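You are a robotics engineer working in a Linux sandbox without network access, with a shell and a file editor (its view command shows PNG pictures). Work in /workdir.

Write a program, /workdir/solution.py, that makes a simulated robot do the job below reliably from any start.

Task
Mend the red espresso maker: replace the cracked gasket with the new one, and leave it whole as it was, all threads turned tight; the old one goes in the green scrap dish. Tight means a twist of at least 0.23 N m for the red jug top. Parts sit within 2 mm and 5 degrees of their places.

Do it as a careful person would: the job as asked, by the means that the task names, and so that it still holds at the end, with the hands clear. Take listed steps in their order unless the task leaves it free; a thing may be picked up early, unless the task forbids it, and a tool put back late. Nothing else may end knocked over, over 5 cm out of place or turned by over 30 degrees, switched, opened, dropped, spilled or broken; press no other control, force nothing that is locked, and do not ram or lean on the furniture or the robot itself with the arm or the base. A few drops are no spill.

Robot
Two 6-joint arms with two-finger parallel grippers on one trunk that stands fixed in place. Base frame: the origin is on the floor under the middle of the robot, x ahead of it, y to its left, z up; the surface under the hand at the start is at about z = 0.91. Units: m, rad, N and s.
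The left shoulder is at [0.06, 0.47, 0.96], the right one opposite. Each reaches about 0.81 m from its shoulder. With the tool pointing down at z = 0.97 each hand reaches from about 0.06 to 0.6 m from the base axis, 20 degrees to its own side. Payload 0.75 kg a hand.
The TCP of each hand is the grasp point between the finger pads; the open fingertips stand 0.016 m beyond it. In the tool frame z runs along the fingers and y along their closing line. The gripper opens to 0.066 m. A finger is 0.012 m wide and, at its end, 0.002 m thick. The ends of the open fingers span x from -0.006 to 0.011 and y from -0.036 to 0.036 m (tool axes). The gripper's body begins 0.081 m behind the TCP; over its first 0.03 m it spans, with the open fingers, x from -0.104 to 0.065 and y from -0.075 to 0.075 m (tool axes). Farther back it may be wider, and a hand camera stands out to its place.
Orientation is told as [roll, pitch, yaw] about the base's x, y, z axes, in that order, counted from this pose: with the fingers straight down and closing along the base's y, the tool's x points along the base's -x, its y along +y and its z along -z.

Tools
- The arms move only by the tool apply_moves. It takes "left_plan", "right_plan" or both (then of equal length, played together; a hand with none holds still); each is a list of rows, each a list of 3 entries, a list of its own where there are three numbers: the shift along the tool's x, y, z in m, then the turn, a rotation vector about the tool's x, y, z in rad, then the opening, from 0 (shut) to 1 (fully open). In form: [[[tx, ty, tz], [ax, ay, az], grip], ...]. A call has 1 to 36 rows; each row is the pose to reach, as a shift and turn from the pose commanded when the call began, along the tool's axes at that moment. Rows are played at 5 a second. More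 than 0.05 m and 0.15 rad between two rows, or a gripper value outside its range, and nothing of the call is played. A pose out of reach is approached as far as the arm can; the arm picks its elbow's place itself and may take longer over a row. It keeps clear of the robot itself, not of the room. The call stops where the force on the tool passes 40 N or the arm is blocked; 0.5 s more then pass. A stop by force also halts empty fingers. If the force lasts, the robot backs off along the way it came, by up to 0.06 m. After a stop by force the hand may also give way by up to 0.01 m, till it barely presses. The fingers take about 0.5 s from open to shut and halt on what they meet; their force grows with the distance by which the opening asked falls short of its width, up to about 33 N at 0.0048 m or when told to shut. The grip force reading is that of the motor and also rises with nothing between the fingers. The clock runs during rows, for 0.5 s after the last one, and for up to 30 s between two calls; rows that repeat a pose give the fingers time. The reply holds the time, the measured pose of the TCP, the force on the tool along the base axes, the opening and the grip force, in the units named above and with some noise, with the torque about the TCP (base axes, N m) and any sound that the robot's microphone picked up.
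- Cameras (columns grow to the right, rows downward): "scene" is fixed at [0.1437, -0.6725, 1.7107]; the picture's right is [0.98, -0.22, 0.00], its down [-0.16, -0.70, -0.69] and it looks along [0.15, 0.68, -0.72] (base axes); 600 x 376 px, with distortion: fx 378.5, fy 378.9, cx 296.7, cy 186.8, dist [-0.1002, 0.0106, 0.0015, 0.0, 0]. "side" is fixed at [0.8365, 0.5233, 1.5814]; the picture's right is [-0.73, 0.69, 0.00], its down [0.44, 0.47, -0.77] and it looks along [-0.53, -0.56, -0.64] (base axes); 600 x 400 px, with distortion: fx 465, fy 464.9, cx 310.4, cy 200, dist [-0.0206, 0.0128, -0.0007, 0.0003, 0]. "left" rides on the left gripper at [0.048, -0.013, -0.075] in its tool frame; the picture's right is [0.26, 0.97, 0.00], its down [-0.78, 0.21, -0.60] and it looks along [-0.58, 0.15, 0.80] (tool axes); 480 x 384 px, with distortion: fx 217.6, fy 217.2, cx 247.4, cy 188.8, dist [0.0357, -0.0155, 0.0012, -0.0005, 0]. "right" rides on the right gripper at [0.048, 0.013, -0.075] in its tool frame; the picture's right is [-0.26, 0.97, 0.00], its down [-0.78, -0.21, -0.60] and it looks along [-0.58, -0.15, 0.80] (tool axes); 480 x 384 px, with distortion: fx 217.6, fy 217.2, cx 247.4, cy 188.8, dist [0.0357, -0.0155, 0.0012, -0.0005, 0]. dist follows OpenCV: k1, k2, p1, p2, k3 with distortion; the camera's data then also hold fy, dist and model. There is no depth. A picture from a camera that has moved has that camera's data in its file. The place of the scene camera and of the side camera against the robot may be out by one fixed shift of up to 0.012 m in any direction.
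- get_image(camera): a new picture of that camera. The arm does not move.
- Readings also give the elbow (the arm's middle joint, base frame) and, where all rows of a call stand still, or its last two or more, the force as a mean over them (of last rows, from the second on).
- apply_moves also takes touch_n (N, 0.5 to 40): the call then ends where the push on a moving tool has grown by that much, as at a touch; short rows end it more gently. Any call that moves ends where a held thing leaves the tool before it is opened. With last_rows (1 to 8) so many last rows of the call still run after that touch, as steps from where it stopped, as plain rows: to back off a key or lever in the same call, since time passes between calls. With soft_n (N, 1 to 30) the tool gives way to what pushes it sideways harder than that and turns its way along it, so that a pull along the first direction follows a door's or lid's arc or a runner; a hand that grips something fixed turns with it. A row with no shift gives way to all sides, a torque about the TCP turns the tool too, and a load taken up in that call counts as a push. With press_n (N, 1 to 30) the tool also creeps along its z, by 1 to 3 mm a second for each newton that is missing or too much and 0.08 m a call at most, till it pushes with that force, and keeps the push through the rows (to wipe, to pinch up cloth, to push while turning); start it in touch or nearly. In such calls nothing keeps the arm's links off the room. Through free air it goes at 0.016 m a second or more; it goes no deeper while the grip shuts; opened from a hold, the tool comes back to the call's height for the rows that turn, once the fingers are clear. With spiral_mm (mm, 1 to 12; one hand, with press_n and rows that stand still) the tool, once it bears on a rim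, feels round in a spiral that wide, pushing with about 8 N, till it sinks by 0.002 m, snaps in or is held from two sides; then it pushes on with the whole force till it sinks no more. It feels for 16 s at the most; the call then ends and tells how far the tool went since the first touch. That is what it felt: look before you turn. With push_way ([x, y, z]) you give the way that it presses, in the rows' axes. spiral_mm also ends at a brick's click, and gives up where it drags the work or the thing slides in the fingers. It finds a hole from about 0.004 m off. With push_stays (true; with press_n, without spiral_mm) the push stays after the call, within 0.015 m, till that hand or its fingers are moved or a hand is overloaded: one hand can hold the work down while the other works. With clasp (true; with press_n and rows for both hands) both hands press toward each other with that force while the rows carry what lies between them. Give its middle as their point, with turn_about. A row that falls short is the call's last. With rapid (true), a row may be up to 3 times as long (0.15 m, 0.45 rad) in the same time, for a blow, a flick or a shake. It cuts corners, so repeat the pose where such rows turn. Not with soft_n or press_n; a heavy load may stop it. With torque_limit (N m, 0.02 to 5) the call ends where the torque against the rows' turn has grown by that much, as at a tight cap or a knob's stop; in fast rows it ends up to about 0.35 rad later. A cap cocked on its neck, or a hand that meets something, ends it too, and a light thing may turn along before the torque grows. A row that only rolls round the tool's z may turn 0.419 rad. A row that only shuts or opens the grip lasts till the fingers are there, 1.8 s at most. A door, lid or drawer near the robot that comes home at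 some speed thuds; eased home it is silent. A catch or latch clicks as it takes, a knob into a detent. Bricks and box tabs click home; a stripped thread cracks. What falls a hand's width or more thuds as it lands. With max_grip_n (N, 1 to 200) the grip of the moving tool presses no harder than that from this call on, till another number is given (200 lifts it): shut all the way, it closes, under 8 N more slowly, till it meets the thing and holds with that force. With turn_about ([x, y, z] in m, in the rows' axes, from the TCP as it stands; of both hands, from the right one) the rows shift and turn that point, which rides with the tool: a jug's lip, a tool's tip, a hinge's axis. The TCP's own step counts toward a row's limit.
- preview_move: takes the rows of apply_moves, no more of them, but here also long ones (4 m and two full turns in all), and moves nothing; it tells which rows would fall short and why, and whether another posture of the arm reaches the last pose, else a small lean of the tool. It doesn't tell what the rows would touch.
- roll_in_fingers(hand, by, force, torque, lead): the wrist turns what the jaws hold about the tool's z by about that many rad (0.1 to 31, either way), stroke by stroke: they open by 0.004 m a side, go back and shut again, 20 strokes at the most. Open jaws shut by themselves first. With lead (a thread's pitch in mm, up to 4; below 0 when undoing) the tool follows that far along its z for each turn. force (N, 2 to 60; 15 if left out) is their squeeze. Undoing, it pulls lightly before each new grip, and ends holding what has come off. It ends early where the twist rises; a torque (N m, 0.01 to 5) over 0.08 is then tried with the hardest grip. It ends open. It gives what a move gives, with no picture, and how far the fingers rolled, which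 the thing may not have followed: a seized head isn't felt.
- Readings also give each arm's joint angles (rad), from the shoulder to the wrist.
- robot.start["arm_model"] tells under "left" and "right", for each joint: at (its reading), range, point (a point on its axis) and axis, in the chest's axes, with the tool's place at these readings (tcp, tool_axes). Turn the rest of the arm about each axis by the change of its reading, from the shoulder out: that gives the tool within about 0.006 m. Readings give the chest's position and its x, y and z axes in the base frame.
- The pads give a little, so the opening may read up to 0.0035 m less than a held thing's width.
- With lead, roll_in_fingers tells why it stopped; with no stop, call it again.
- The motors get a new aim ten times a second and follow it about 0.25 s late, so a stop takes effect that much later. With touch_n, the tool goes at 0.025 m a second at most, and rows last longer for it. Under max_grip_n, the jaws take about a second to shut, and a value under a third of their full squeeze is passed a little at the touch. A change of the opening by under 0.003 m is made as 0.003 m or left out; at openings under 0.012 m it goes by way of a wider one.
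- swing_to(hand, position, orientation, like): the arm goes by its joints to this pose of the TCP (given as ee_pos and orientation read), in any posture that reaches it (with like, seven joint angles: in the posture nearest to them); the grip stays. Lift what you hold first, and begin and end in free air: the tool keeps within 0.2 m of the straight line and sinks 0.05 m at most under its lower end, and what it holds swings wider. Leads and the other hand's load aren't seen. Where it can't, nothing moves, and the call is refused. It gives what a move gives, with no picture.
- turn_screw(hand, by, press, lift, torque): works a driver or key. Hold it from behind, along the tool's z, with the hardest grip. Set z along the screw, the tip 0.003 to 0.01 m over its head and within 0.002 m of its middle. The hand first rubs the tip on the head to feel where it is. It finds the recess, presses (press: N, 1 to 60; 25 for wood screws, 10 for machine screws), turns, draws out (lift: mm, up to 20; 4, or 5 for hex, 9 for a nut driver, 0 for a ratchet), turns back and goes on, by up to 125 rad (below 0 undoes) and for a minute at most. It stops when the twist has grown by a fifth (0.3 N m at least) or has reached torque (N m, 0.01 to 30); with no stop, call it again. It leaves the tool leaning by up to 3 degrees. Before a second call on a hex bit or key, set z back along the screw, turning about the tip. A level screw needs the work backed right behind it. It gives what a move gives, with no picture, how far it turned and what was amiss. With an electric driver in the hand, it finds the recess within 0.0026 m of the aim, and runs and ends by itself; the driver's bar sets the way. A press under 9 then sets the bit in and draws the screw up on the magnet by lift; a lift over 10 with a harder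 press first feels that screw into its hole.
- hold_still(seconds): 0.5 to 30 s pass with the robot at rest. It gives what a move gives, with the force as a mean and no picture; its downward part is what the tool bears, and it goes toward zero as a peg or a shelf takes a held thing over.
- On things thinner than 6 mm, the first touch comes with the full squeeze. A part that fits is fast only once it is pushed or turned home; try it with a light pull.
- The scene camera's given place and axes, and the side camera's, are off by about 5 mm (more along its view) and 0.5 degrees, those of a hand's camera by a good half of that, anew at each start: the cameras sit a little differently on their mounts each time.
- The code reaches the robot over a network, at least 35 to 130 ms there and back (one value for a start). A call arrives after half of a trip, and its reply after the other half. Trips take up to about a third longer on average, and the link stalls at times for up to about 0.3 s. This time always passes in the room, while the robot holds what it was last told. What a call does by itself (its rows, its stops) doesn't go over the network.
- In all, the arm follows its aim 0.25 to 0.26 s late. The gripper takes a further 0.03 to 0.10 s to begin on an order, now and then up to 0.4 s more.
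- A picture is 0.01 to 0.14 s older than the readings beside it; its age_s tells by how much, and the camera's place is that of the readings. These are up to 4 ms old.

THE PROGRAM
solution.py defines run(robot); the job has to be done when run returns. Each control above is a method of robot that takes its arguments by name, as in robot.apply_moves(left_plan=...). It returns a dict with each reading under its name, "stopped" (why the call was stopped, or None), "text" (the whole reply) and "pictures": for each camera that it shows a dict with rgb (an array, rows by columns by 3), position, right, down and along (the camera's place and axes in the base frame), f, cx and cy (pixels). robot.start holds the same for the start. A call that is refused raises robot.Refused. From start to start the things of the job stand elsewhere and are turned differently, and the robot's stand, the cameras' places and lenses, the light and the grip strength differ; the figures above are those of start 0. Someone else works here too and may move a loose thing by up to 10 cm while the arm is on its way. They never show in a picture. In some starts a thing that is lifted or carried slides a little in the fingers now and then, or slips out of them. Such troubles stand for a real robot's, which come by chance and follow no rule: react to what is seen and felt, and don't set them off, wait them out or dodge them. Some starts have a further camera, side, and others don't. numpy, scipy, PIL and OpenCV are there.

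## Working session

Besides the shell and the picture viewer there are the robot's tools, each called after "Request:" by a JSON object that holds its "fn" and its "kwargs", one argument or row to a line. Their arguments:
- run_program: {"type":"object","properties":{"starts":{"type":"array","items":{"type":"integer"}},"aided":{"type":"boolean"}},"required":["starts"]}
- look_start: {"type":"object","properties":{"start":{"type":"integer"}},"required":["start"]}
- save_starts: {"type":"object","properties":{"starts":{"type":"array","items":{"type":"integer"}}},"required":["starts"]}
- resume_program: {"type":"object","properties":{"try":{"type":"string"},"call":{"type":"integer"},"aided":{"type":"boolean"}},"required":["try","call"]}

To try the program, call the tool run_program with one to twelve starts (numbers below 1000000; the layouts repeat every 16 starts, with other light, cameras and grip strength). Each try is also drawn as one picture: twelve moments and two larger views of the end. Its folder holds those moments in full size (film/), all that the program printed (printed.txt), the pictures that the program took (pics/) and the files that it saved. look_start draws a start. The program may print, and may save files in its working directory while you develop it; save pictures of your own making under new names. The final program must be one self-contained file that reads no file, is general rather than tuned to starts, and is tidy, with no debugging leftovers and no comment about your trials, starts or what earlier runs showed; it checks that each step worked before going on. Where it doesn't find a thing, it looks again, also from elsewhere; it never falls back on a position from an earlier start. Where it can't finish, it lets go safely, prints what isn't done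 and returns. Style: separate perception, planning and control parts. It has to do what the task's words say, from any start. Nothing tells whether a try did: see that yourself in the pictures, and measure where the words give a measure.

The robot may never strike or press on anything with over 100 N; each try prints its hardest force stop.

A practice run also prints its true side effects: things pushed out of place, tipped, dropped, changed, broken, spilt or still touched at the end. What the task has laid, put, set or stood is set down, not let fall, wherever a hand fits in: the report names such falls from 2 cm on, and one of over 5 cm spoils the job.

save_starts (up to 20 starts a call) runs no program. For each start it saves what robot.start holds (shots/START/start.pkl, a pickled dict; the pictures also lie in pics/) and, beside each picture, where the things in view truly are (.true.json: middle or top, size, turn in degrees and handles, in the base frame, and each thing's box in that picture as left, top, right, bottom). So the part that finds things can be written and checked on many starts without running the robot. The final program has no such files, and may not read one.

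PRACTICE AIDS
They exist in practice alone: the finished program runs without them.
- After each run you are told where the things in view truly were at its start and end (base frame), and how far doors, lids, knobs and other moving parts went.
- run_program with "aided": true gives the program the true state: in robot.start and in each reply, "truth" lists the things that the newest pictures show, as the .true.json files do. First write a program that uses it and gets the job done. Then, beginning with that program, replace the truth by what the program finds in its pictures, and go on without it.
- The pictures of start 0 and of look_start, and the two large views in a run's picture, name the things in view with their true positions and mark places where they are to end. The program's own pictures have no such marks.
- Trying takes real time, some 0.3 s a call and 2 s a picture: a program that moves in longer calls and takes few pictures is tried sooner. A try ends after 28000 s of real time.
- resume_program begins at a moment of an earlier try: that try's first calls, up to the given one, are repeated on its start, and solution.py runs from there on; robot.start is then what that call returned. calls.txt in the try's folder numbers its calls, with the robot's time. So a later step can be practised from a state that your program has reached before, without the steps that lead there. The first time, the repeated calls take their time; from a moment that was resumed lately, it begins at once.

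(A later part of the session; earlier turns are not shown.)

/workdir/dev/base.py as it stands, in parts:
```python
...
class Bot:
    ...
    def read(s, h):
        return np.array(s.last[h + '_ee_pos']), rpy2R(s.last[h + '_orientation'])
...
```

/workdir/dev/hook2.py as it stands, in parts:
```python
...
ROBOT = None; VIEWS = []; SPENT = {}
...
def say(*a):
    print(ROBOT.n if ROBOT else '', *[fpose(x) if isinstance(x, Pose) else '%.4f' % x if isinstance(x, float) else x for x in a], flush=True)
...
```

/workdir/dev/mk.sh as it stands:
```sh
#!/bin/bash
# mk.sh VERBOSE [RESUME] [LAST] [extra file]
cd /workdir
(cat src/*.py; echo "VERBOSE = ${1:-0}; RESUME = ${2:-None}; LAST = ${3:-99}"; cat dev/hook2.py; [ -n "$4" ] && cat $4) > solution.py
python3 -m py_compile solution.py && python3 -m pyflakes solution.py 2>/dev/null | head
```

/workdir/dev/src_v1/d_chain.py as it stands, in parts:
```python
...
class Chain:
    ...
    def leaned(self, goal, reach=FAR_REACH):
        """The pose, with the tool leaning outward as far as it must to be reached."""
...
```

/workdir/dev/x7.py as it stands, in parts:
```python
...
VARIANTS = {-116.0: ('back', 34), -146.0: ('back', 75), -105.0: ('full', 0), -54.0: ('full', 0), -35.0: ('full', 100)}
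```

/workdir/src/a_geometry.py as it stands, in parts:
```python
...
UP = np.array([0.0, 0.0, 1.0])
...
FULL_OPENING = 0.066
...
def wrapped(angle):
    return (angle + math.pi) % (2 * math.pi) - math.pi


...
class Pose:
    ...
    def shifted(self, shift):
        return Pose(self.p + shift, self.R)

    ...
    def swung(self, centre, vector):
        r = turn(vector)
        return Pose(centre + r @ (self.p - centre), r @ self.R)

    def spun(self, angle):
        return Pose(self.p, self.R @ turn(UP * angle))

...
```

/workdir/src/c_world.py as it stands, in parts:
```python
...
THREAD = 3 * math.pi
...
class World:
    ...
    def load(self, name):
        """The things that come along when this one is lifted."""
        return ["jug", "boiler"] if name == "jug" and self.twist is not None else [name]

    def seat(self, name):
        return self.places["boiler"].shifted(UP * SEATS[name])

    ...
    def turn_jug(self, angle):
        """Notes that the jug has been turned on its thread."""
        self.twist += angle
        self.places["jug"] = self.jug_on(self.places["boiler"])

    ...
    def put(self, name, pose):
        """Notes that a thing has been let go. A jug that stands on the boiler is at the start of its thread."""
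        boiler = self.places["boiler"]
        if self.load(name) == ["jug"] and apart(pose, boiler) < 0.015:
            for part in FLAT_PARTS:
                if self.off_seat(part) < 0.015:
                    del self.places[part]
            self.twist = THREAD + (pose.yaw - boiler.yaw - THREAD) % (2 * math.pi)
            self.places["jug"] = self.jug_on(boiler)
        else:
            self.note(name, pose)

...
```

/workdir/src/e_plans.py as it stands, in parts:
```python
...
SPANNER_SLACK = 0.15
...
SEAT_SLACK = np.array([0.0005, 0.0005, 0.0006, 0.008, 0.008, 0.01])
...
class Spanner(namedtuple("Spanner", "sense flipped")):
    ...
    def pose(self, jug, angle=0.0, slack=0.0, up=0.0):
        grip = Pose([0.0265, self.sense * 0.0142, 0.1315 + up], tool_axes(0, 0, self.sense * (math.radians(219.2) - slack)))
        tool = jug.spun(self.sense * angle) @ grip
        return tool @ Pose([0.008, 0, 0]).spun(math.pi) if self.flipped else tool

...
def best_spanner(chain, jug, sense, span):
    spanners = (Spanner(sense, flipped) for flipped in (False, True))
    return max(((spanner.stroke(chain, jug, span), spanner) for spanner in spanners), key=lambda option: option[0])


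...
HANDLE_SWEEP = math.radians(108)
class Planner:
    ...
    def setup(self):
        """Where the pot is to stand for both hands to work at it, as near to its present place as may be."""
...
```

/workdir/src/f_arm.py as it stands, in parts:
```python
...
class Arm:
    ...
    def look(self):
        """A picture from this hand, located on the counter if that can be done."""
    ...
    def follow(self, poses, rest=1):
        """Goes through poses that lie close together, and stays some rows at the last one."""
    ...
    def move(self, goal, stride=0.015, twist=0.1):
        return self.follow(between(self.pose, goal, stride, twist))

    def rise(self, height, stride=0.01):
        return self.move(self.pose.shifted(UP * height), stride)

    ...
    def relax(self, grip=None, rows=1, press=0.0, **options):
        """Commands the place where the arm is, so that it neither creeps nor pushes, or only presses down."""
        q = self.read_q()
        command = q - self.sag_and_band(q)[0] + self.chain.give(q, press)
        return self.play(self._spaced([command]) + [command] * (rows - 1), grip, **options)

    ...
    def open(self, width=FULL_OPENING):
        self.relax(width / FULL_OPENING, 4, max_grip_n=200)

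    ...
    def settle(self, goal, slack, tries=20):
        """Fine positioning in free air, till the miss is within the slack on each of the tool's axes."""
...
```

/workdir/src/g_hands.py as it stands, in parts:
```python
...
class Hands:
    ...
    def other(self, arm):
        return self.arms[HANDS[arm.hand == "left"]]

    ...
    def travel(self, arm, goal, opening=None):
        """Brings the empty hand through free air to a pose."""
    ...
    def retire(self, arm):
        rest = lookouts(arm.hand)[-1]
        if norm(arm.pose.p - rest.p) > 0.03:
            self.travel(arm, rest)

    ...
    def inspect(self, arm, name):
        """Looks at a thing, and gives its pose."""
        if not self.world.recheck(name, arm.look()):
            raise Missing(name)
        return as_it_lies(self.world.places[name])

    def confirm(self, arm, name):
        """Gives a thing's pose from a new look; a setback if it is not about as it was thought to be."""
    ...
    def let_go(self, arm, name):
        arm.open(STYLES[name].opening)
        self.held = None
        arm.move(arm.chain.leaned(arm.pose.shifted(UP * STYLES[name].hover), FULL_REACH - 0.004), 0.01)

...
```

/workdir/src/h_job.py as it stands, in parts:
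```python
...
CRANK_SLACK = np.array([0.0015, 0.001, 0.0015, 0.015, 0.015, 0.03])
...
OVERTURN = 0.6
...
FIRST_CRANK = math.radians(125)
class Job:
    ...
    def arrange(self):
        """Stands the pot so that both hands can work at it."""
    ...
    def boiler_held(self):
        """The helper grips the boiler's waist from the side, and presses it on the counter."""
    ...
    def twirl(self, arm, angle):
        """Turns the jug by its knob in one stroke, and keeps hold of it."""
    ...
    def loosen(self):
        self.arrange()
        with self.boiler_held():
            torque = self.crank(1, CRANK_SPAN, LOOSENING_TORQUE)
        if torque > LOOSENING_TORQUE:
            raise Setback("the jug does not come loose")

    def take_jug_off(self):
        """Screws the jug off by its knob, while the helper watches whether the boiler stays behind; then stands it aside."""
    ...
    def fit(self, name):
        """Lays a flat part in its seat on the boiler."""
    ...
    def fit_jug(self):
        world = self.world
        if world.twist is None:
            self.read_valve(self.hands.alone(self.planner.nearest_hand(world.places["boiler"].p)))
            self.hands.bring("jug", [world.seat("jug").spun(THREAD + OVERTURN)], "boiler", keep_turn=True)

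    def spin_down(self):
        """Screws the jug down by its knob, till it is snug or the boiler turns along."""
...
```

```bash
cd /workdir; for r in 048_start1 048_start2 048_start3 048_start4 048_start6 046_start2 047_start6; do echo "#### $r"; grep -E "FINE|MODE|twirl|valve|jug height" runs/$r/printed.txt | cut -c1-1100; done
```

```text
#### 048_start1
0 MODE ('full', 100)
31 jug height 0.0004
91 twirl 4.3876 0.1296 -0.0001
103 twirl 4.3876 0.1516 -0.0000
113 jug height 0.0009
347 valve (383.1 134.6 h0.0 t0.0 y75) None
374 jug height 0.0009
390 twirl -4.3579 0.0972 -0.0036
402 twirl -4.3579 0.0873 -0.0033
407 valve (380.3 136.4 h0.0 t0.0 y65) 87.4478
468 FINE -1 87:0.03[b-116] 86:0.04[b-116] 84:0.10[b-116] 81:0.03[b-116] 79:0.10[b-116] 76:0.05[b-116] 74:0.04[b-116] 72:0.07[b-116] 70:0.01[b-116] 67:0.05[b-116] 65:0.04[b-116] 63:0.05[b-116] 61:0.08[b-116] 58:0.13[b-116] 56:0.11[b-116] 55:0.18[b-116] 52:0.17[b-116] 50:0.22[b-116] 48:0.22[b-116] 46:0.24[b-116] 44:0.28[b-116] 41:0.29[b-116] 40:0.32[b-117] 38:0.29[b-117] 36:0.30[b-117] 35:0.54[b-117] 35:0.55[b-119] 34:0.36[b-122] 34:0.54[b-123] 34:0.43[b-126] 34:0.48[b-128] 34:0.48[b-130] 34:0.71[b-131] ([0.959, 1.067], 1.013) 0.0610
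493 FINE 1 35:0.03[b-131] 35:0.20[b-130] 35:0.28[b-128] 35:0.40[b-127] 37:0.37[b-126] 38:0.30[b-125] 39:0.31[b-124] 42:0.36[b-124] 44:0.31[b-124] 47:0.21[b-124] 49:0.29[b-124] 51:0.17[b-124] ([0.959, 1.068], 1.014) 0.0588
#### 048_start2
0 MODE ('back', 34)
29 jug height 0.0001
82 twirl 4.3889 0.0760 0.0018
94 twirl 4.3889 0.1302 0.0018
105 jug height -0.0003
112 valve (355.6 193.0 h0.0 t0.0 y21) None
134 jug height 0.0008
149 twirl -4.3197 0.0294 -0.0030
163 twirl -4.3197 0.0761 -0.0033
168 valve (353.8 193.7 h0.0 t0.0 y18) 84.4235
236 FINE -1 82:0.03[b-162] 80:0.02[b-162] 77:0.06[b-162] 75:0.08[b-162] 73:0.09[b-162] 71:0.11[b-162] 69:0.09[b-162] 68:0.11[b-163] 65:0.02[b-163] 63:0.01[b-163] 61:0.03[b-163] 59:0.06[b-163] 55:0.05[b-163] 53:0.08[b-163] 52:0.09[b-163] 50:0.06[b-163] 47:0.07[b-163] 44:0.07[b-163] 42:0.07[b-163] 39:0.04[b-163] 38:0.05[b-163] 36:0.10[b-163] 33:0.01[b-163] 31:0.04[b-163] 28:0.08[b-163] 24:0.03[b-163] 23:0.05[b-163] 23:0.10[b-163] 23:0.21[b-164] 23:0.41[b-165] 23:0.39[b-168] 23:0.46[b-170] 23:0.58[b-171] 23:0.74[b-173] ([0.959, 1.066], 1.013) 0.0620
262 FINE 1 23:0.17[b-173] 25:0.10[b-172] 28:0.06[b-172] 31:0.05[b-172] 33:0.02[b-172] 35:0.06[b-172] 38:0.06[b-172] 41:0.02[b-172] 42:0.10[b-172] 43:0.11[b-172] 46:0.07[b-172] 48:0.05[b-172] ([0.96, 1.067], 1.013) 0.0620
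#### 048_start3
0 MODE ('full', 0)
29 jug height 0.0005
83 twirl 4.3879 0.1172 0.0019
95 twirl 4.3879 0.1746 0.0008
105 jug height 0.0004
235 valve (418.9 170.5 h0.0 t0.0 y74) None
259 jug height 0.0007
273 twirl -4.3579 0.0783 -0.0029
286 twirl -4.3579 0.0604 -0.0029
291 valve (418.2 170.9 h0.0 t0.0 y70) 79.0026
353 FINE -1 80:0.03[b-109] 77:0.04[b-109] 76:0.07[b-109] 72:0.01[b-109] 71:0.06[b-109] 67:0.05[b-109] 65:0.03[b-109] 63:0.07[b-109] 61:0.08[b-109] 60:0.07[b-109] 58:0.09[b-109] 55:0.06[b-109] 54:0.16[b-109] 52:0.20[b-109] 49:0.18[b-109] 47:0.26[b-109] 45:0.23[b-109] 44:0.19[b-110] 41:0.23[b-110] 39:0.28[b-110] 38:0.24[b-111] 37:0.28[b-112] 33:0.09[b-112] 33:0.38[b-112] 33:0.46[b-114] 33:0.44[b-116] 33:0.46[b-118] 33:0.58[b-120] 33:0.60[b-122] 32:0.33[b-125] 33:0.26[b-128] 32:0.42[b-129] 33:0.35[b-132] 32:0.50[b-133] 33:0.64[b-135] ([0.959, 1.067], 1.013) 0.0599
379 FINE 1 33:0.08[b-136] 33:0.26[b-135] 35:0.15[b-134] 36:0.37[b-134] 38:0.31[b-134] 39:0.45[b-133] 42:0.36[b-133] 44:0.29[b-133] 47:0.28[b-133] 50:0.13[b-133] 52:0.23[b-133] 54:0.11[b-133] ([0.96, 1.067], 1.013) 0.0581
#### 048_start4
0 MODE ('full', 0)
31 jug height 0.0007
91 twirl 4.3860 0.1328 -0.0001
103 twirl 4.3860 0.1304 0.0010
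113 jug height -0.0000
272 valve (357.9 218.9 h0.0 t0.0 y11) None
292 jug height 0.0012
307 twirl -4.3579 0.0782 -0.0029
320 twirl -4.3579 0.1337 -0.0029
325 valve (355.3 216.8 h0.0 t0.0 y5) 80.7862
371 valve (353.4 214.5 h0.0 t0.0 y4) 80.2989
432 FINE -1 79:0.04[b-177] 77:0.12[b-177] 73:0.04[b-177] 72:0.09[b-177] 69:0.04[b-177] 68:0.09[b-177] 66:0.11[b-177] 63:0.08[b-177] 60:0.04[b-177] 59:0.03[b-177] 56:0.09[b-177] 55:0.12[b-177] 52:0.08[b-177] 50:0.08[b-177] 46:0.06[b-177] 44:0.10[b-177] 43:0.10[b-177] 42:0.21[b-177] 40:0.28[b-177] 38:0.34[b-177] 37:0.26[b-178] 35:0.30[b-178] 33:0.33[b-178] 27:0.08[b-177] 24:0.05[b-177] 22:0.03[b-177] 21:0.09[b-178] 20:0.15[b-178] 19:0.38[b-178] 20:0.58[b-179] 20:0.65[b179] ([0.959, 1.067], 1.013) 0.0619
458 FINE 1 19:0.13[b180] 20:0.23[b180] 24:0.10[b180] 26:0.09[b180] 29:0.03[b180] 30:0.09[b180] 32:0.32[b180] 34:0.33[b180] 36:0.39[b-180] 38:0.32[b-180] 41:0.31[b-180] 43:0.24[b-180] ([0.96, 1.067], 1.013) 0.0619
#### 048_start6
0 MODE ('back', 75)
29 jug height 0.0000
85 twirl 4.3883 0.1216 0.0000
99 twirl 4.3883 0.1587 -0.0009
110 jug height 0.0000
117 valve (350.1 203.5 h0.0 t0.0 y6) None
137 jug height 0.0004
152 twirl -4.3197 0.1181 -0.0030
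164 twirl -4.3197 0.0725 -0.0031
169 valve (348.0 204.1 h0.0 t0.0 y1) 126.4667
222 FINE -1 126:0.05[b-179] 124:0.08[b-179] 122:0.01[b-179] 120:0.11[b-179] 118:0.05[b-179] 116:0.03[b-179] 112:0.08[b-179] 110:0.02[b-179] 108:0.05[b-179] 106:0.05[b-179] 104:0.07[b-179] 102:0.09[b-179] 99:0.10[b-179] 98:0.13[b-179] 96:0.06[b-179] 95:0.09[b-180] 92:0.10[b-180] 91:0.20[b-180] 88:0.16[b-180] 86:0.20[b-180] 84:0.23[b-180] 82:0.23[b-180] 79:0.20[b-180] 77:0.24[b-180] 75:0.30[b-180] 75:0.60[b180] 75:0.62[b178] ([0.959, 1.067], 1.013) 0.0626
249 FINE 1 75:0.12[b178] 76:0.36[b178] 78:0.33[b178] 80:0.36[b178] 83:0.31[b178] 84:0.31[b179] 87:0.24[b179] 89:0.25[b179] 92:0.19[b179] 94:0.23[b179] 96:0.20[b179] 99:0.20[b179] ([0.96, 1.067], 1.013) 0.0624
#### 046_start2
421 FINE 1 16:0.01[b-171] 16:0.11[b-171] 18:0.02[b-171] 19:0.09[b-171] 21:0.03[b-171] 22:0.05[b-171] 23:0.12[b-171] 25:0.07[b-171] 27:0.09[b-171] 28:0.07[b-171] 29:0.03[b-171] 31:0.04[b-171] 33:0.08[b-171] 34:0.09[b-171] 34:0.10[b-171] 36:0.10[b-171] 38:0.09[b-171] 39:0.09[b-171] 41:0.05[b-171] 43:0.09[b-171] 43:0.04[b-171] 44:0.20[b-171] 46:0.14[b-171] 47:0.13[b-171] 49:0.06[b-171] 51:0.06[b-171] ([0.96, 1.067], 1.013) 0.0620
470 FINE -1 51:0.06[b-171] 51:0.05[b-171] 49:0.03[b-171] 49:0.12[b-171] 48:0.04[b-171] 46:0.03[b-171] 43:0.05[b-171] 43:0.10[b-171] 40:0.02[b-171] 40:0.05[b-171] 37:0.10[b-171] 37:0.03[b-171] 34:0.08[b-171] 34:0.11[b-171] 33:0.04[b-171] 32:0.06[b-171] 30:0.12[b-171] 27:0.02[b-171] 27:0.03[b-171] 26:0.02[b-171] 24:0.07[b-171] 23:0.05[b-171] 20:0.04[b-171] 20:0.04[b-171] 18:0.09[b-171] 16:0.10[b-171] 15:0.11[b-171] 15:0.11[b-171] 15:0.18[b-171] 15:0.39[b-171] 15:0.47[b-172] 15:0.62[b-173] 15:0.66[b-174] 15:0.72[b-175] 15:0.80[b-176] ([0.959, 1.067], 1.013) 0.0620
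510 FINE 1 16:0.06[b-176] 16:0.21[b-176] 15:0.31[b-175] 18:0.14[b-175] 20:0.09[b-175] 21:0.12[b-175] 22:0.17[b-175] 24:0.12[b-175] 26:0.06[b-175] 28:0.04[b-175] 29:0.01[b-175] 30:0.08[b-175] 31:0.09[b-175] 33:0.06[b-175] 34:0.11[b-175] 35:0.14[b-175] 37:0.14[b-175] 38:0.13[b-175] 40:0.13[b-175] 41:0.13[b-175] 42:0.11[b-175] 44:0.10[b-175] 45:0.09[b-175] 47:0.14[b-175] 48:0.09[b-175] 49:0.13[b-175] ([0.96, 1.067], 1.013) 0.0620
555 FINE -1 49:0.01[b-175] 49:0.06[b-175] 47:0.10[b-175] 46:0.05[b-175] 46:0.06[b-175] 44:0.04[b-175] 43:0.05[b-175] 42:0.01[b-175] 40:0.02[b-175] 38:0.09[b-175] 36:0.08[b-175] 36:0.03[b-175] 35:0.04[b-175] 34:0.09[b-175] 33:0.02[b-175] 30:0.03[b-175] 29:0.10[b-175] 28:0.01[b-175] 26:0.06[b-175] 25:0.01[b-175] 23:0.06[b-175] 22:0.08[b-175] 20:0.03[b-175] 19:0.09[b-175] 19:0.06[b-175] 17:0.00[b-175] 15:0.03[b-175] 15:0.13[b-175] 15:0.27[b-175] 15:0.48[b-175] 15:0.63[b-176] ([0.959, 1.067], 1.013) 0.0620
#### 047_start6
417 FINE 1 -26:0.20[b175] -26:0.35[b175] -26:0.49[b175] -24:0.49[b175] -23:0.31[b176] -21:0.28[b176] -20:0.26[b176] -17:0.17[b176] -15:0.09[b176] -14:0.08[b176] -13:0.10[b176] -11:0.06[b176] -9:0.06[b176] -8:0.13[b176] -7:0.05[b176] -5:0.08[b176] -4:0.08[b176] -3:0.09[b176] -1:0.02[b176] 0:0.08[b176] 2:0.14[b176] 3:0.07[b176] 5:0.14[b176] 6:0.12[b176] 8:0.11[b176] 9:0.15[b176] ([0.959, 1.066], 1.013) 0.0619
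465 FINE -1 10:0.05[b175] 9:0.09[b175] 7:0.10[b175] 5:0.06[b175] 5:0.06[b175] 4:0.04[b175] 3:0.09[b175] 1:0.04[b175] 0:0.08[b175] -1:0.12[b175] -3:0.11[b175] -5:0.11[b175] -6:0.05[b175] -7:0.05[b175] -8:0.05[b175] -10:0.08[b175] -12:0.07[b175] -13:0.11[b175] -14:0.05[b175] -15:0.13[b175] -17:0.07[b175] -18:0.17[b175] -19:0.25[b175] -19:0.36[b175] -21:0.30[b175] -22:0.35[b175] -23:0.43[b175] -24:0.56[b175] -25:0.66[b175] -25:0.73[b174] -26:0.68[b174] -27:0.69[b173] -27:0.77[b172] -28:0.84[b172] ([0.959, 1.066], 1.012) 0.0621
507 FINE 1 -28:0.12[b172] -27:0.23[b172] -28:0.40[b173] -28:0.53[b173] -27:0.53[b174] -26:0.64[b174] -25:0.70[b174] -23:0.52[b174] -21:0.31[b175] -20:0.37[b175] -19:0.37[b175] -18:0.45[b175] -17:0.53[b175] -13:0.23[b175] -11:0.13[b175] -11:0.24[b175] -9:0.25[b175] -7:0.12[b175] -6:0.24[b175] -5:0.31[b175] -4:0.30[b175] -2:0.19[b175] 1:0.03[b175] 1:0.22[b175] 3:0.15[b175] 3:0.33[b175] ([0.959, 1.066], 1.013) 0.0619
546 FINE -1 3:0.01[b175] 3:0.06[b175] 3:0.12[b175] 0:0.07[b175] -1:0.11[b175] -1:0.09[b175] -2:0.20[b175] -3:0.32[b175] -6:0.08[b175] -7:0.11[b175] -9:0.02[b175] -10:0.09[b175] -11:0.11[b175] -13:0.09[b175] -14:0.15[b175] -15:0.17[b175] -16:0.27[b175] -17:0.33[b175] -18:0.16[b174] -20:0.19[b174] -21:0.28[b174] -22:0.28[b174] -24:0.40[b175] -23:0.49[b174] -24:0.61[b174] ([0.959, 1.066], 1.012) 0.0621
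```

```bash
cd /workdir; cat dev/fq.py dev/ck.py; ls runs/048_start2; python3 - <<'E'
import pickle
L=pickle.load(open('runs/048_start2/log.pkl','rb'))
print(len(L)); print(L[-5][3]['text']); print(L[-5][3].get('truth'))
E
```

```text
import sys,glob,pickle,numpy as np,math
d=sorted(glob.glob('/workdir/runs/%s*'%sys.argv[1]),key=len)[0]; lo,hi=int(sys.argv[2]),int(sys.argv[3]); st=int(sys.argv[4]) if len(sys.argv)>4 else 1
W=sys.argv[5] if len(sys.argv)>5 else 'left'; H='right' if W=='left' else 'left'
for n,name,k,r in pickle.load(open(d+'/log.pkl','rb')):
    if not(lo<=n<=hi) or (n-lo)%st or 'left_force' not in r: continue
    T={t['name']:t for t in r['truth']}; b=T['two-cup boiler']; j=T['red jug top']; c=np.array(b['centre'])
    def about(h):
        F=np.array(r[h+'_force']); p=np.array(r[h+'_ee_pos'])-c; return r[h+'_torque'][2]+p[0]*F[1]-p[1]*F[0]
    a=math.radians(j['yaw']+180); R=np.array([[math.cos(a),math.sin(a),0],[-math.sin(a),math.cos(a),0],[0,0,1]])
    print(n,'tw %4d b %4d'%((j['yaw']-b['yaw']+90)%360-90,b['yaw']),'W F',(R@r[W+'_force']).round(1),'tz %.2f axis %.2f'%(r[W+'_torque'][2],about(W)),'p',(R@(np.array(r[W+'_ee_pos'])-c)*1000).round(1),'y %.1f'%((math.degrees(r[W+'_orientation'][2])-j['yaw'])%360),'| H F',r[H+'_force'],'tz %.2f axis %.2f'%(r[H+'_torque'][2],about(H)))
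import re,sys,glob
for run in sys.argv[1:]:
    print('==',run); out=[]; last=None
    for l in open(sorted(glob.glob('/workdir/runs/%s*'%run),key=len)[0]+'/printed.txt'):
        m=re.match(r'(\d+) crank (\S+) (\S+) (\S+) T \[.*, (\S+)\] y(\S+) t(\d+) \[(\S+), (\S+)\] T \[.*?\] y(\S+)',l)
        if m:
            n=int(m[1])
            if last and n>last+2: print(' '.join(out)); out=[]
            last=n; tw=(float(m[6])-float(m[10])+90)%360-90
            out.append('%d:%.2f(%d%d%d)'%(tw,float(m[3]),round(float(m[8])*1000)%10,round(float(m[5])*1000)%10,round(float(m[9])*1000)%10))
    print(' '.join(out))
calls.txt
film
film.png
log.pkl
pics
printed.txt
solution.py
state0.pkl
state1.pkl
state2.pkl
state3.pkl
state4.pkl
stateX.pkl
views.pkl
268
clock: 364.3
left_ee_pos: [0.3599, 0.2189, 1.0418]
left_orientation: [0.03, -0.01, -1.649]
left_force: [2.5, -2.5, 2.1]
left_torque: [0.13, 0.11, 0.0]
left_opening: 0.066
left_grasp_force: 0.0
left_joint angles: [0.702, 0.086, 0.0, 1.525, -0.01, 1.501, -0.948]
left_elbow: [0.1248, 0.4149, 1.2541]
right_ee_pos: [0.3529, 0.1859, 0.9556]
right_orientation: [-0.103, -1.196, 0.817]
right_force: [1.1, -0.9, 9.3]
right_torque: [0.14, -0.05, -0.02]
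right_opening: 0.062
right_grasp_force: 28.2
right_joint angles: [1.295, 0.866, 0.0, 0.976, -1.299, 0.567, 1.45]
right_elbow: [0.133, -0.2129, 1.109]
left joints allow a turn about the tool's z of: [2.094, -4.014]
chest position: [-0.0002, 0.0001, 0.9599]
chest axes: [[1.0, 0.0, 0.0001], [0.0, 1.0, 0.0001], [-0.0001, -0.0001, 1.0]]
[{'name': 'two-cup boiler', 'centre': [0.357, 0.193, 0.939], 'size': [0.077, 0.077, 0.058], 'yaw': -172.0, 'tilt': 0, 'foot_top_z': [0.91, 0.968]}, {'name': 'new gasket', 'centre': [0.386, -0.037, 0.932], 'size': [0.057, 0.057, 0.004], 'yaw': -52.0, 'tilt': 0, 'foot_top_z': [0.93, 0.933]}, {'name': 'red jug top', 'centre': [0.363, 0.202, 1.013], 'size': [0.117, 0.074, 0.107], 'yaw': -124.0, 'tilt': 0, 'foot_top_z': [0.96, 1.067]}, {'name': 'scrap', 'top': [0.364, 0.348, 0.914], 'size': [0.104, 0.094], 'yaw': -105.0}, {'name': 'green scrap dish', 'centre': [0.364, 0.348, 0.919], 'size': [0.11, 0.1, 0.018], 'yaw': -105.0, 'tilt': 0, 'foot_top_z': [0.91, 0.928]}, {'name': 'spares box', 'centre': [0.386, -0.037, 0.92], 'size': [0.038, 0.085, 0.02], 'yaw': -52.0, 'tilt': 0, 'foot_top_z': [0.91, 0.93]}, {'name': 'pantry cupboard drawer', 'centre': [0.49, 0.285, 0.781], 'handles': [[0.244, 0.285, 0.797]], 'moves': 'slides', 'axis': [-1.0, 0.0, 0.0], 'now': 0.0, 'shut_open': [0.0, 0.475]}, {'name': 'kitchen scale tare button', 'centre': [0.614, 0.185, 0.929], 'handles': [[0.614, 0.185, 0.931]], 'moves': 'slides', 'axis': [0.0, 0.0, -1.0], 'now': -0.0, 'shut_open': [0.0, 0.002]}, {'name': 'saucer', 'centre': [0.65, 0.05, 0.918], 'size': [0.12, 0.118, 0.016], 'yaw': -90.0, 'tilt': 0, 'foot_top_z': [0.91, 0.926]}, {'name': 'kitchen scale', 'centre': [0.7, 0.24, 0.919], 'size': [0.17, 0.22, 0.018], 'yaw': -90.0, 'tilt': 0, 'foot_top_z': [0.91, 0.928]}, {'name':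 'saucer', 'centre': [0.63, -0.09, 0.918], 'size': [0.12, 0.118, 0.016], 'yaw': -90.0, 'tilt': 0, 'foot_top_z': [0.91, 0.926]}, {'name': 'top cutlery unit drawer', 'centre': [0.49, -0.148, 0.78], 'handles': [[0.244, -0.148, 0.797]], 'moves': 'slides', 'axis': [-1.0, 0.0, 0.0], 'now': 0.0, 'shut_open': [0.0, 0.475]}]
```

```bash
cd /workdir; for r in 043_start1 043_start2 043_start5 043_start6 043_start11 043_start14 042_start3 042_start4 048_start1 048_start2 048_start3 048_start4 048_start6; do python3 dev/ck.py $r | cut -c1-520; done
```

```text
== 043_start1
6:0.35(937) 14:0.24(937) 21:0.20(037) 29:0.04(037) 46:0.07(037) 63:0.05(047) 73:0.03(047)
53:0.17(037) 49:0.20(037) 43:0.25(937) 38:0.29(937) 37:0.37(937) 34:0.32(936) 33:0.34(937) 33:0.38(937) 33:0.48(937) 33:0.54(937) 33:0.69(937)
36:0.37(937) 42:0.26(037) 49:0.17(037)
== 043_start2
4:0.39(937) 12:0.22(037) 19:0.17(037) 27:0.06(037) 46:0.01(037) 61:0.07(047) 71:0.17(047)
48:0.04(037) 42:0.05(037) 37:0.09(037) 31:0.09(936) 25:0.01(936) 19:0.08(936) 15:0.13(936) 15:0.52(937) 16:0.56(936)
24:0.11(936) 31:0.08(936) 38:0.04(037)
== 043_start5
7:0.30(937) 13:0.30(037) 20:0.26(037) 28:0.07(037) 45:0.14(037) 62:0.13(047) 72:0.09(047)
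47:0.06(037) 40:0.03(037) 35:0.04(037) 29:0.06(936) 24:0.07(936) 18:0.11(936) 12:0.07(936) 6:0.05(936) 1:0.08(936) -5:0.09(936) -11:0.05(936) -16:0.09(926) -22:0.15(926) -27:0.21(926) -29:0.42(926) -30:0.56(926)
-28:0.31(926) -20:0.12(926) -12:0.06(936)
== 043_start6
6:0.28(937) 13:0.16(937) 20:0.23(037) 27:0.14(037) 45:0.08(037) 62:0.15(047) 72:0.06(047)
49:0.19(037) 42:0.12(037) 39:0.27(937) 36:0.09(937) 30:0.10(936) 24:0.04(936) 19:0.12(936) 13:0.11(936) 6:0.08(936) 1:0.12(936) -5:0.09(936) -10:0.04(926) -16:0.08(926) -20:0.17(926) -24:0.31(926) -25:0.41(926) -25:0.52(926) -26:0.56(926)
-23:0.35(926) -15:0.13(926) -8:0.16(936)
== 043_start11
5:0.33(937) 13:0.24(037) 20:0.13(037) 29:0.07(037) 45:0.13(037) 62:0.10(047) 72:0.08(047)
59:0.02(037) 54:0.02(037) 46:0.03(037) 41:0.03(037) 35:0.06(937) 31:0.07(936) 25:0.05(936) 19:0.08(936) 15:0.20(936) 14:0.50(936) 15:0.59(936)
23:0.09(936) 30:0.09(936) 37:0.08(937)
== 043_start14
6:0.31(937) 14:0.17(037) 21:0.10(037) 28:0.08(037) 45:0.14(037) 63:0.05(047) 72:0.11(047)
52:0.07(037) 48:0.05(037) 38:0.05(037) 35:0.02(936) 30:0.05(936) 26:0.10(936) 20:0.06(936) 15:0.06(936) 8:0.05(936) 3:0.03(936) -2:0.05(936) -10:0.04(926) -14:0.05(926) -18:0.15(926) -23:0.28(926) -24:0.34(926) -25:0.52(926) -26:0.57(926)
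-17:0.18(926) -10:0.08(926) -3:0.14(936)
== 042_start3
6:0.32(037) 14:0.24(037) 21:0.21(037) 29:0.09(037) 46:0.02(037) 63:0.11(047) 72:0.14(047)
50:0.16(037) 33:0.01(936) 28:0.58(936)
== 042_start4
7:0.24(937) 14:0.15(037) 21:0.20(037) 30:0.03(037) 46:0.04(037) 63:0.06(047) 73:0.08(047)
51:0.17(037) 43:0.11(037) 39:0.32(937) 38:0.53(937) 39:0.64(937)
== 048_start1
6:0.35(937) 14:0.30(937) 21:0.17(037) 29:0.07(037) 46:0.07(037) 63:0.05(047) 73:0.06(047)
== 048_start2
6:0.32(937) 13:0.29(037) 20:0.19(037) 28:0.11(037) 45:0.12(037) 62:0.13(047) 72:0.12(047)
== 048_start3
6:0.34(937) 13:0.29(037) 21:0.13(037) 28:0.13(037) 46:0.11(037) 63:0.05(047) 73:0.04(047)
== 048_start4
4:0.38(937) 12:0.21(037) 20:0.15(037) 27:0.08(037) 44:0.10(037) 61:0.08(047) 71:0.01(047)
== 048_start6
5:0.35(937) 12:0.34(037) 20:0.16(037) 28:0.10(037) 45:0.01(037) 63:0.03(047) 72:0.06(047)
```

```bash
cd /workdir; python3 - <<'E'
import re
s=open('src/h_job.py').read()
s=s.replace('[world.seat("jug").spun(THREAD + OVERTURN)]','[world.seat("jug").spun(THREAD)]')
open('src/h_job.py','w').write(s)
s=open('src/c_world.py').read()
s=s.replace('self.twist = THREAD + (pose.yaw - boiler.yaw - THREAD) % (2 * math.pi)','self.twist = THREAD + wrapped(pose.yaw - boiler.yaw - THREAD)')
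open('src/c_world.py','w').write(s)
E
for s in 1 2 3 4 6 11; do python3 - <<E
import pickle,glob
f=sorted(glob.glob('/workdir/runs/04[238]_start$s/log.pkl'))[-1]
L=pickle.load(open(f,'rb'))
print($s,[t['yaw'] for t in L[0][3].get('truth',[]) if 'jug' in t['name']] or [[t['yaw'] for t in l[3].get('truth',[]) if 'jug' in t['name']] for l in L[1:4]])
E
done
cat > dev/x8.py <<'E'
def T_(key): return [t for t in ROBOT.truth if key in t['name']][0]
def tw():
    j, b = T_('red jug top'), T_('two-cup boiler')
    return (j['yaw'] - b['yaw'] + 90) % 360 - 90, b['yaw'], j['foot_top_z'], j['centre'][2]
def fine(self, sense, span, limit, step=0.05):
    world, hands, arm = self.world, self.hands, self.arms[self.setup.worker]
    jug = world.places["jug"]
    span, spanner = best_spanner(arm.chain, jug, sense, span)
    hands.travel(arm, arm.chain.leaned(spanner.pose(jug, 0, SPANNER_SLACK, 0.05)), FULL_OPENING)
    torque = 0.0; out = []
    for up in (0.022, 0.0):
        jug = hands.confirm(arm, "jug")
        goal = spanner.pose(jug, 0, SPANNER_SLACK, up)
        arm.move(goal, 0.005 + up / 4)
        arm.settle(goal, CRANK_SLACK)
    arm.move(spanner.pose(jug, 0, 0.05), twist=0.04); angle = -0.05
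    while angle < span - 0.01 and torque < limit:
        d = step if sense < 0 or angle < 0.5 else 0.25
        arm.follow([spanner.pose(jug, angle + d * share) for share in (0.5, 1)])
        angle, torque = angle + d, arm.wrist_torque
        t = tw(); out.append('%d:%02d' % (t[0], torque * 100))
    say('FINE', sense, ' '.join(out), t[1:], hands.other(arm).opening)
    hands.other(arm).look()
    angle = max(0.0, angle + sense * wrapped(arm.pose.yaw - spanner.pose(jug, angle).yaw))
    world.turn_jug(sense * angle)
    up = max(0.0, arm.pose.height - spanner.pose(jug).height - 0.002)
    arm.move(spanner.pose(jug, angle, SPANNER_SLACK, up), twist=0.05)
    arm.move(arm.chain.leaned(arm.pose.shifted(UP * (0.04 - up))), 0.008)
    hands.inspect(arm, 'jug')
def steps(self):
    global SNUG, FIRST_CRANK
    SNUG = math.radians(42); FIRST_CRANK = math.radians(80)
    world, hands = self.world, self.hands
    mode = VARIANTS[T_('jug')['yaw']]; say('MODE', mode)
    def reseat(lift):
        def step():
            if world.twist < SNUG: self.loosen()
            worker, helper = self.arms[self.setup.worker], self.arms[self.setup.helper]
            hands.retire(helper)
            top = THREAD + OVERTURN if lift else math.radians(470)
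            self.twirl(worker, (top - world.twist) / 2); hands.let_go(worker, "jug")
            self.twirl(worker, top - world.twist); worker.relax(); say('TOP', tw())
            if lift:
                standing = worker.pose; jug = world.places['jug']
                worker.rise(lift, 0.003); worker.look(); say('LIFTED', tw())
                back = standing.swung(jug.p, UP * -OVERTURN)
                worker.move(back.shifted(UP * lift)); worker.settle(back.shifted(UP * min(lift, 0.01)), SEAT_SLACK)
                worker.move(back.shifted(UP * -0.004), 0.003); world.turn_jug(-OVERTURN); say('SET', tw())
            hands.let_go(worker, "jug")
        return step
    def test(again):
        def step():
            self.spin_down(); self.arrange()
            with self.boiler_held():
                fine(self, -1, min(2.2, HANDLE_SWEEP + wrapped(world.places['jug'].yaw - self.setup.way)), 0.45)
                fine(self, 1, math.radians(62) - world.twist if again else 0.3, 1.5, 0.08)
        return ('test', step)
    def off():
        global shows_old_gasket
        shows_old_gasket = lambda *a: tw()[2][0] > 0.972
        keep = dict(world.places); self.take_jug_off()
        for part in ('plate', 'old gasket'):
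            if part in keep: world.places[part] = keep[part]
    first = [("find", self.survey)]
    if mode[0] == 'lift':
        return first + [('a', reseat(mode[1])), test(True), ('b', reseat(mode[2])), test(False)]
    first += [("off", self.take_jug_off), ("plate", self.park_plate)]
    if mode[0] == 'empty':
        return first + [("scrap", self.scrap_gasket), ("jug", self.fit_jug), test(True), ('off', off), ("jug", self.fit_jug), test(False)]
    return first + [("jug", self.fit_jug), test(True), ('off', off), ("plate", lambda: self.fit('plate')), ("jug", self.fit_jug), test(False)]
Job.steps = steps
E
```

```text
1 [-35.0]
2 [-116.0]
3 [-105.0]
4 [-54.0]
6 [-146.0]
11 [-139.0]
```

```bash
cd /workdir; cat >> dev/x8.py <<'E'
VARIANTS = {-35.0: ('lift', 0, 0.003), -116.0: ('lift', 0, 0.003), -105.0: ('empty',), -54.0: ('gasket',), -146.0: ('lift', 0.019, 0.019), -139.0: ('lift', 0.003, 0.019)}
E
dev/mk.sh 0 None 99 dev/x8.py
```

```text
(no output)
```

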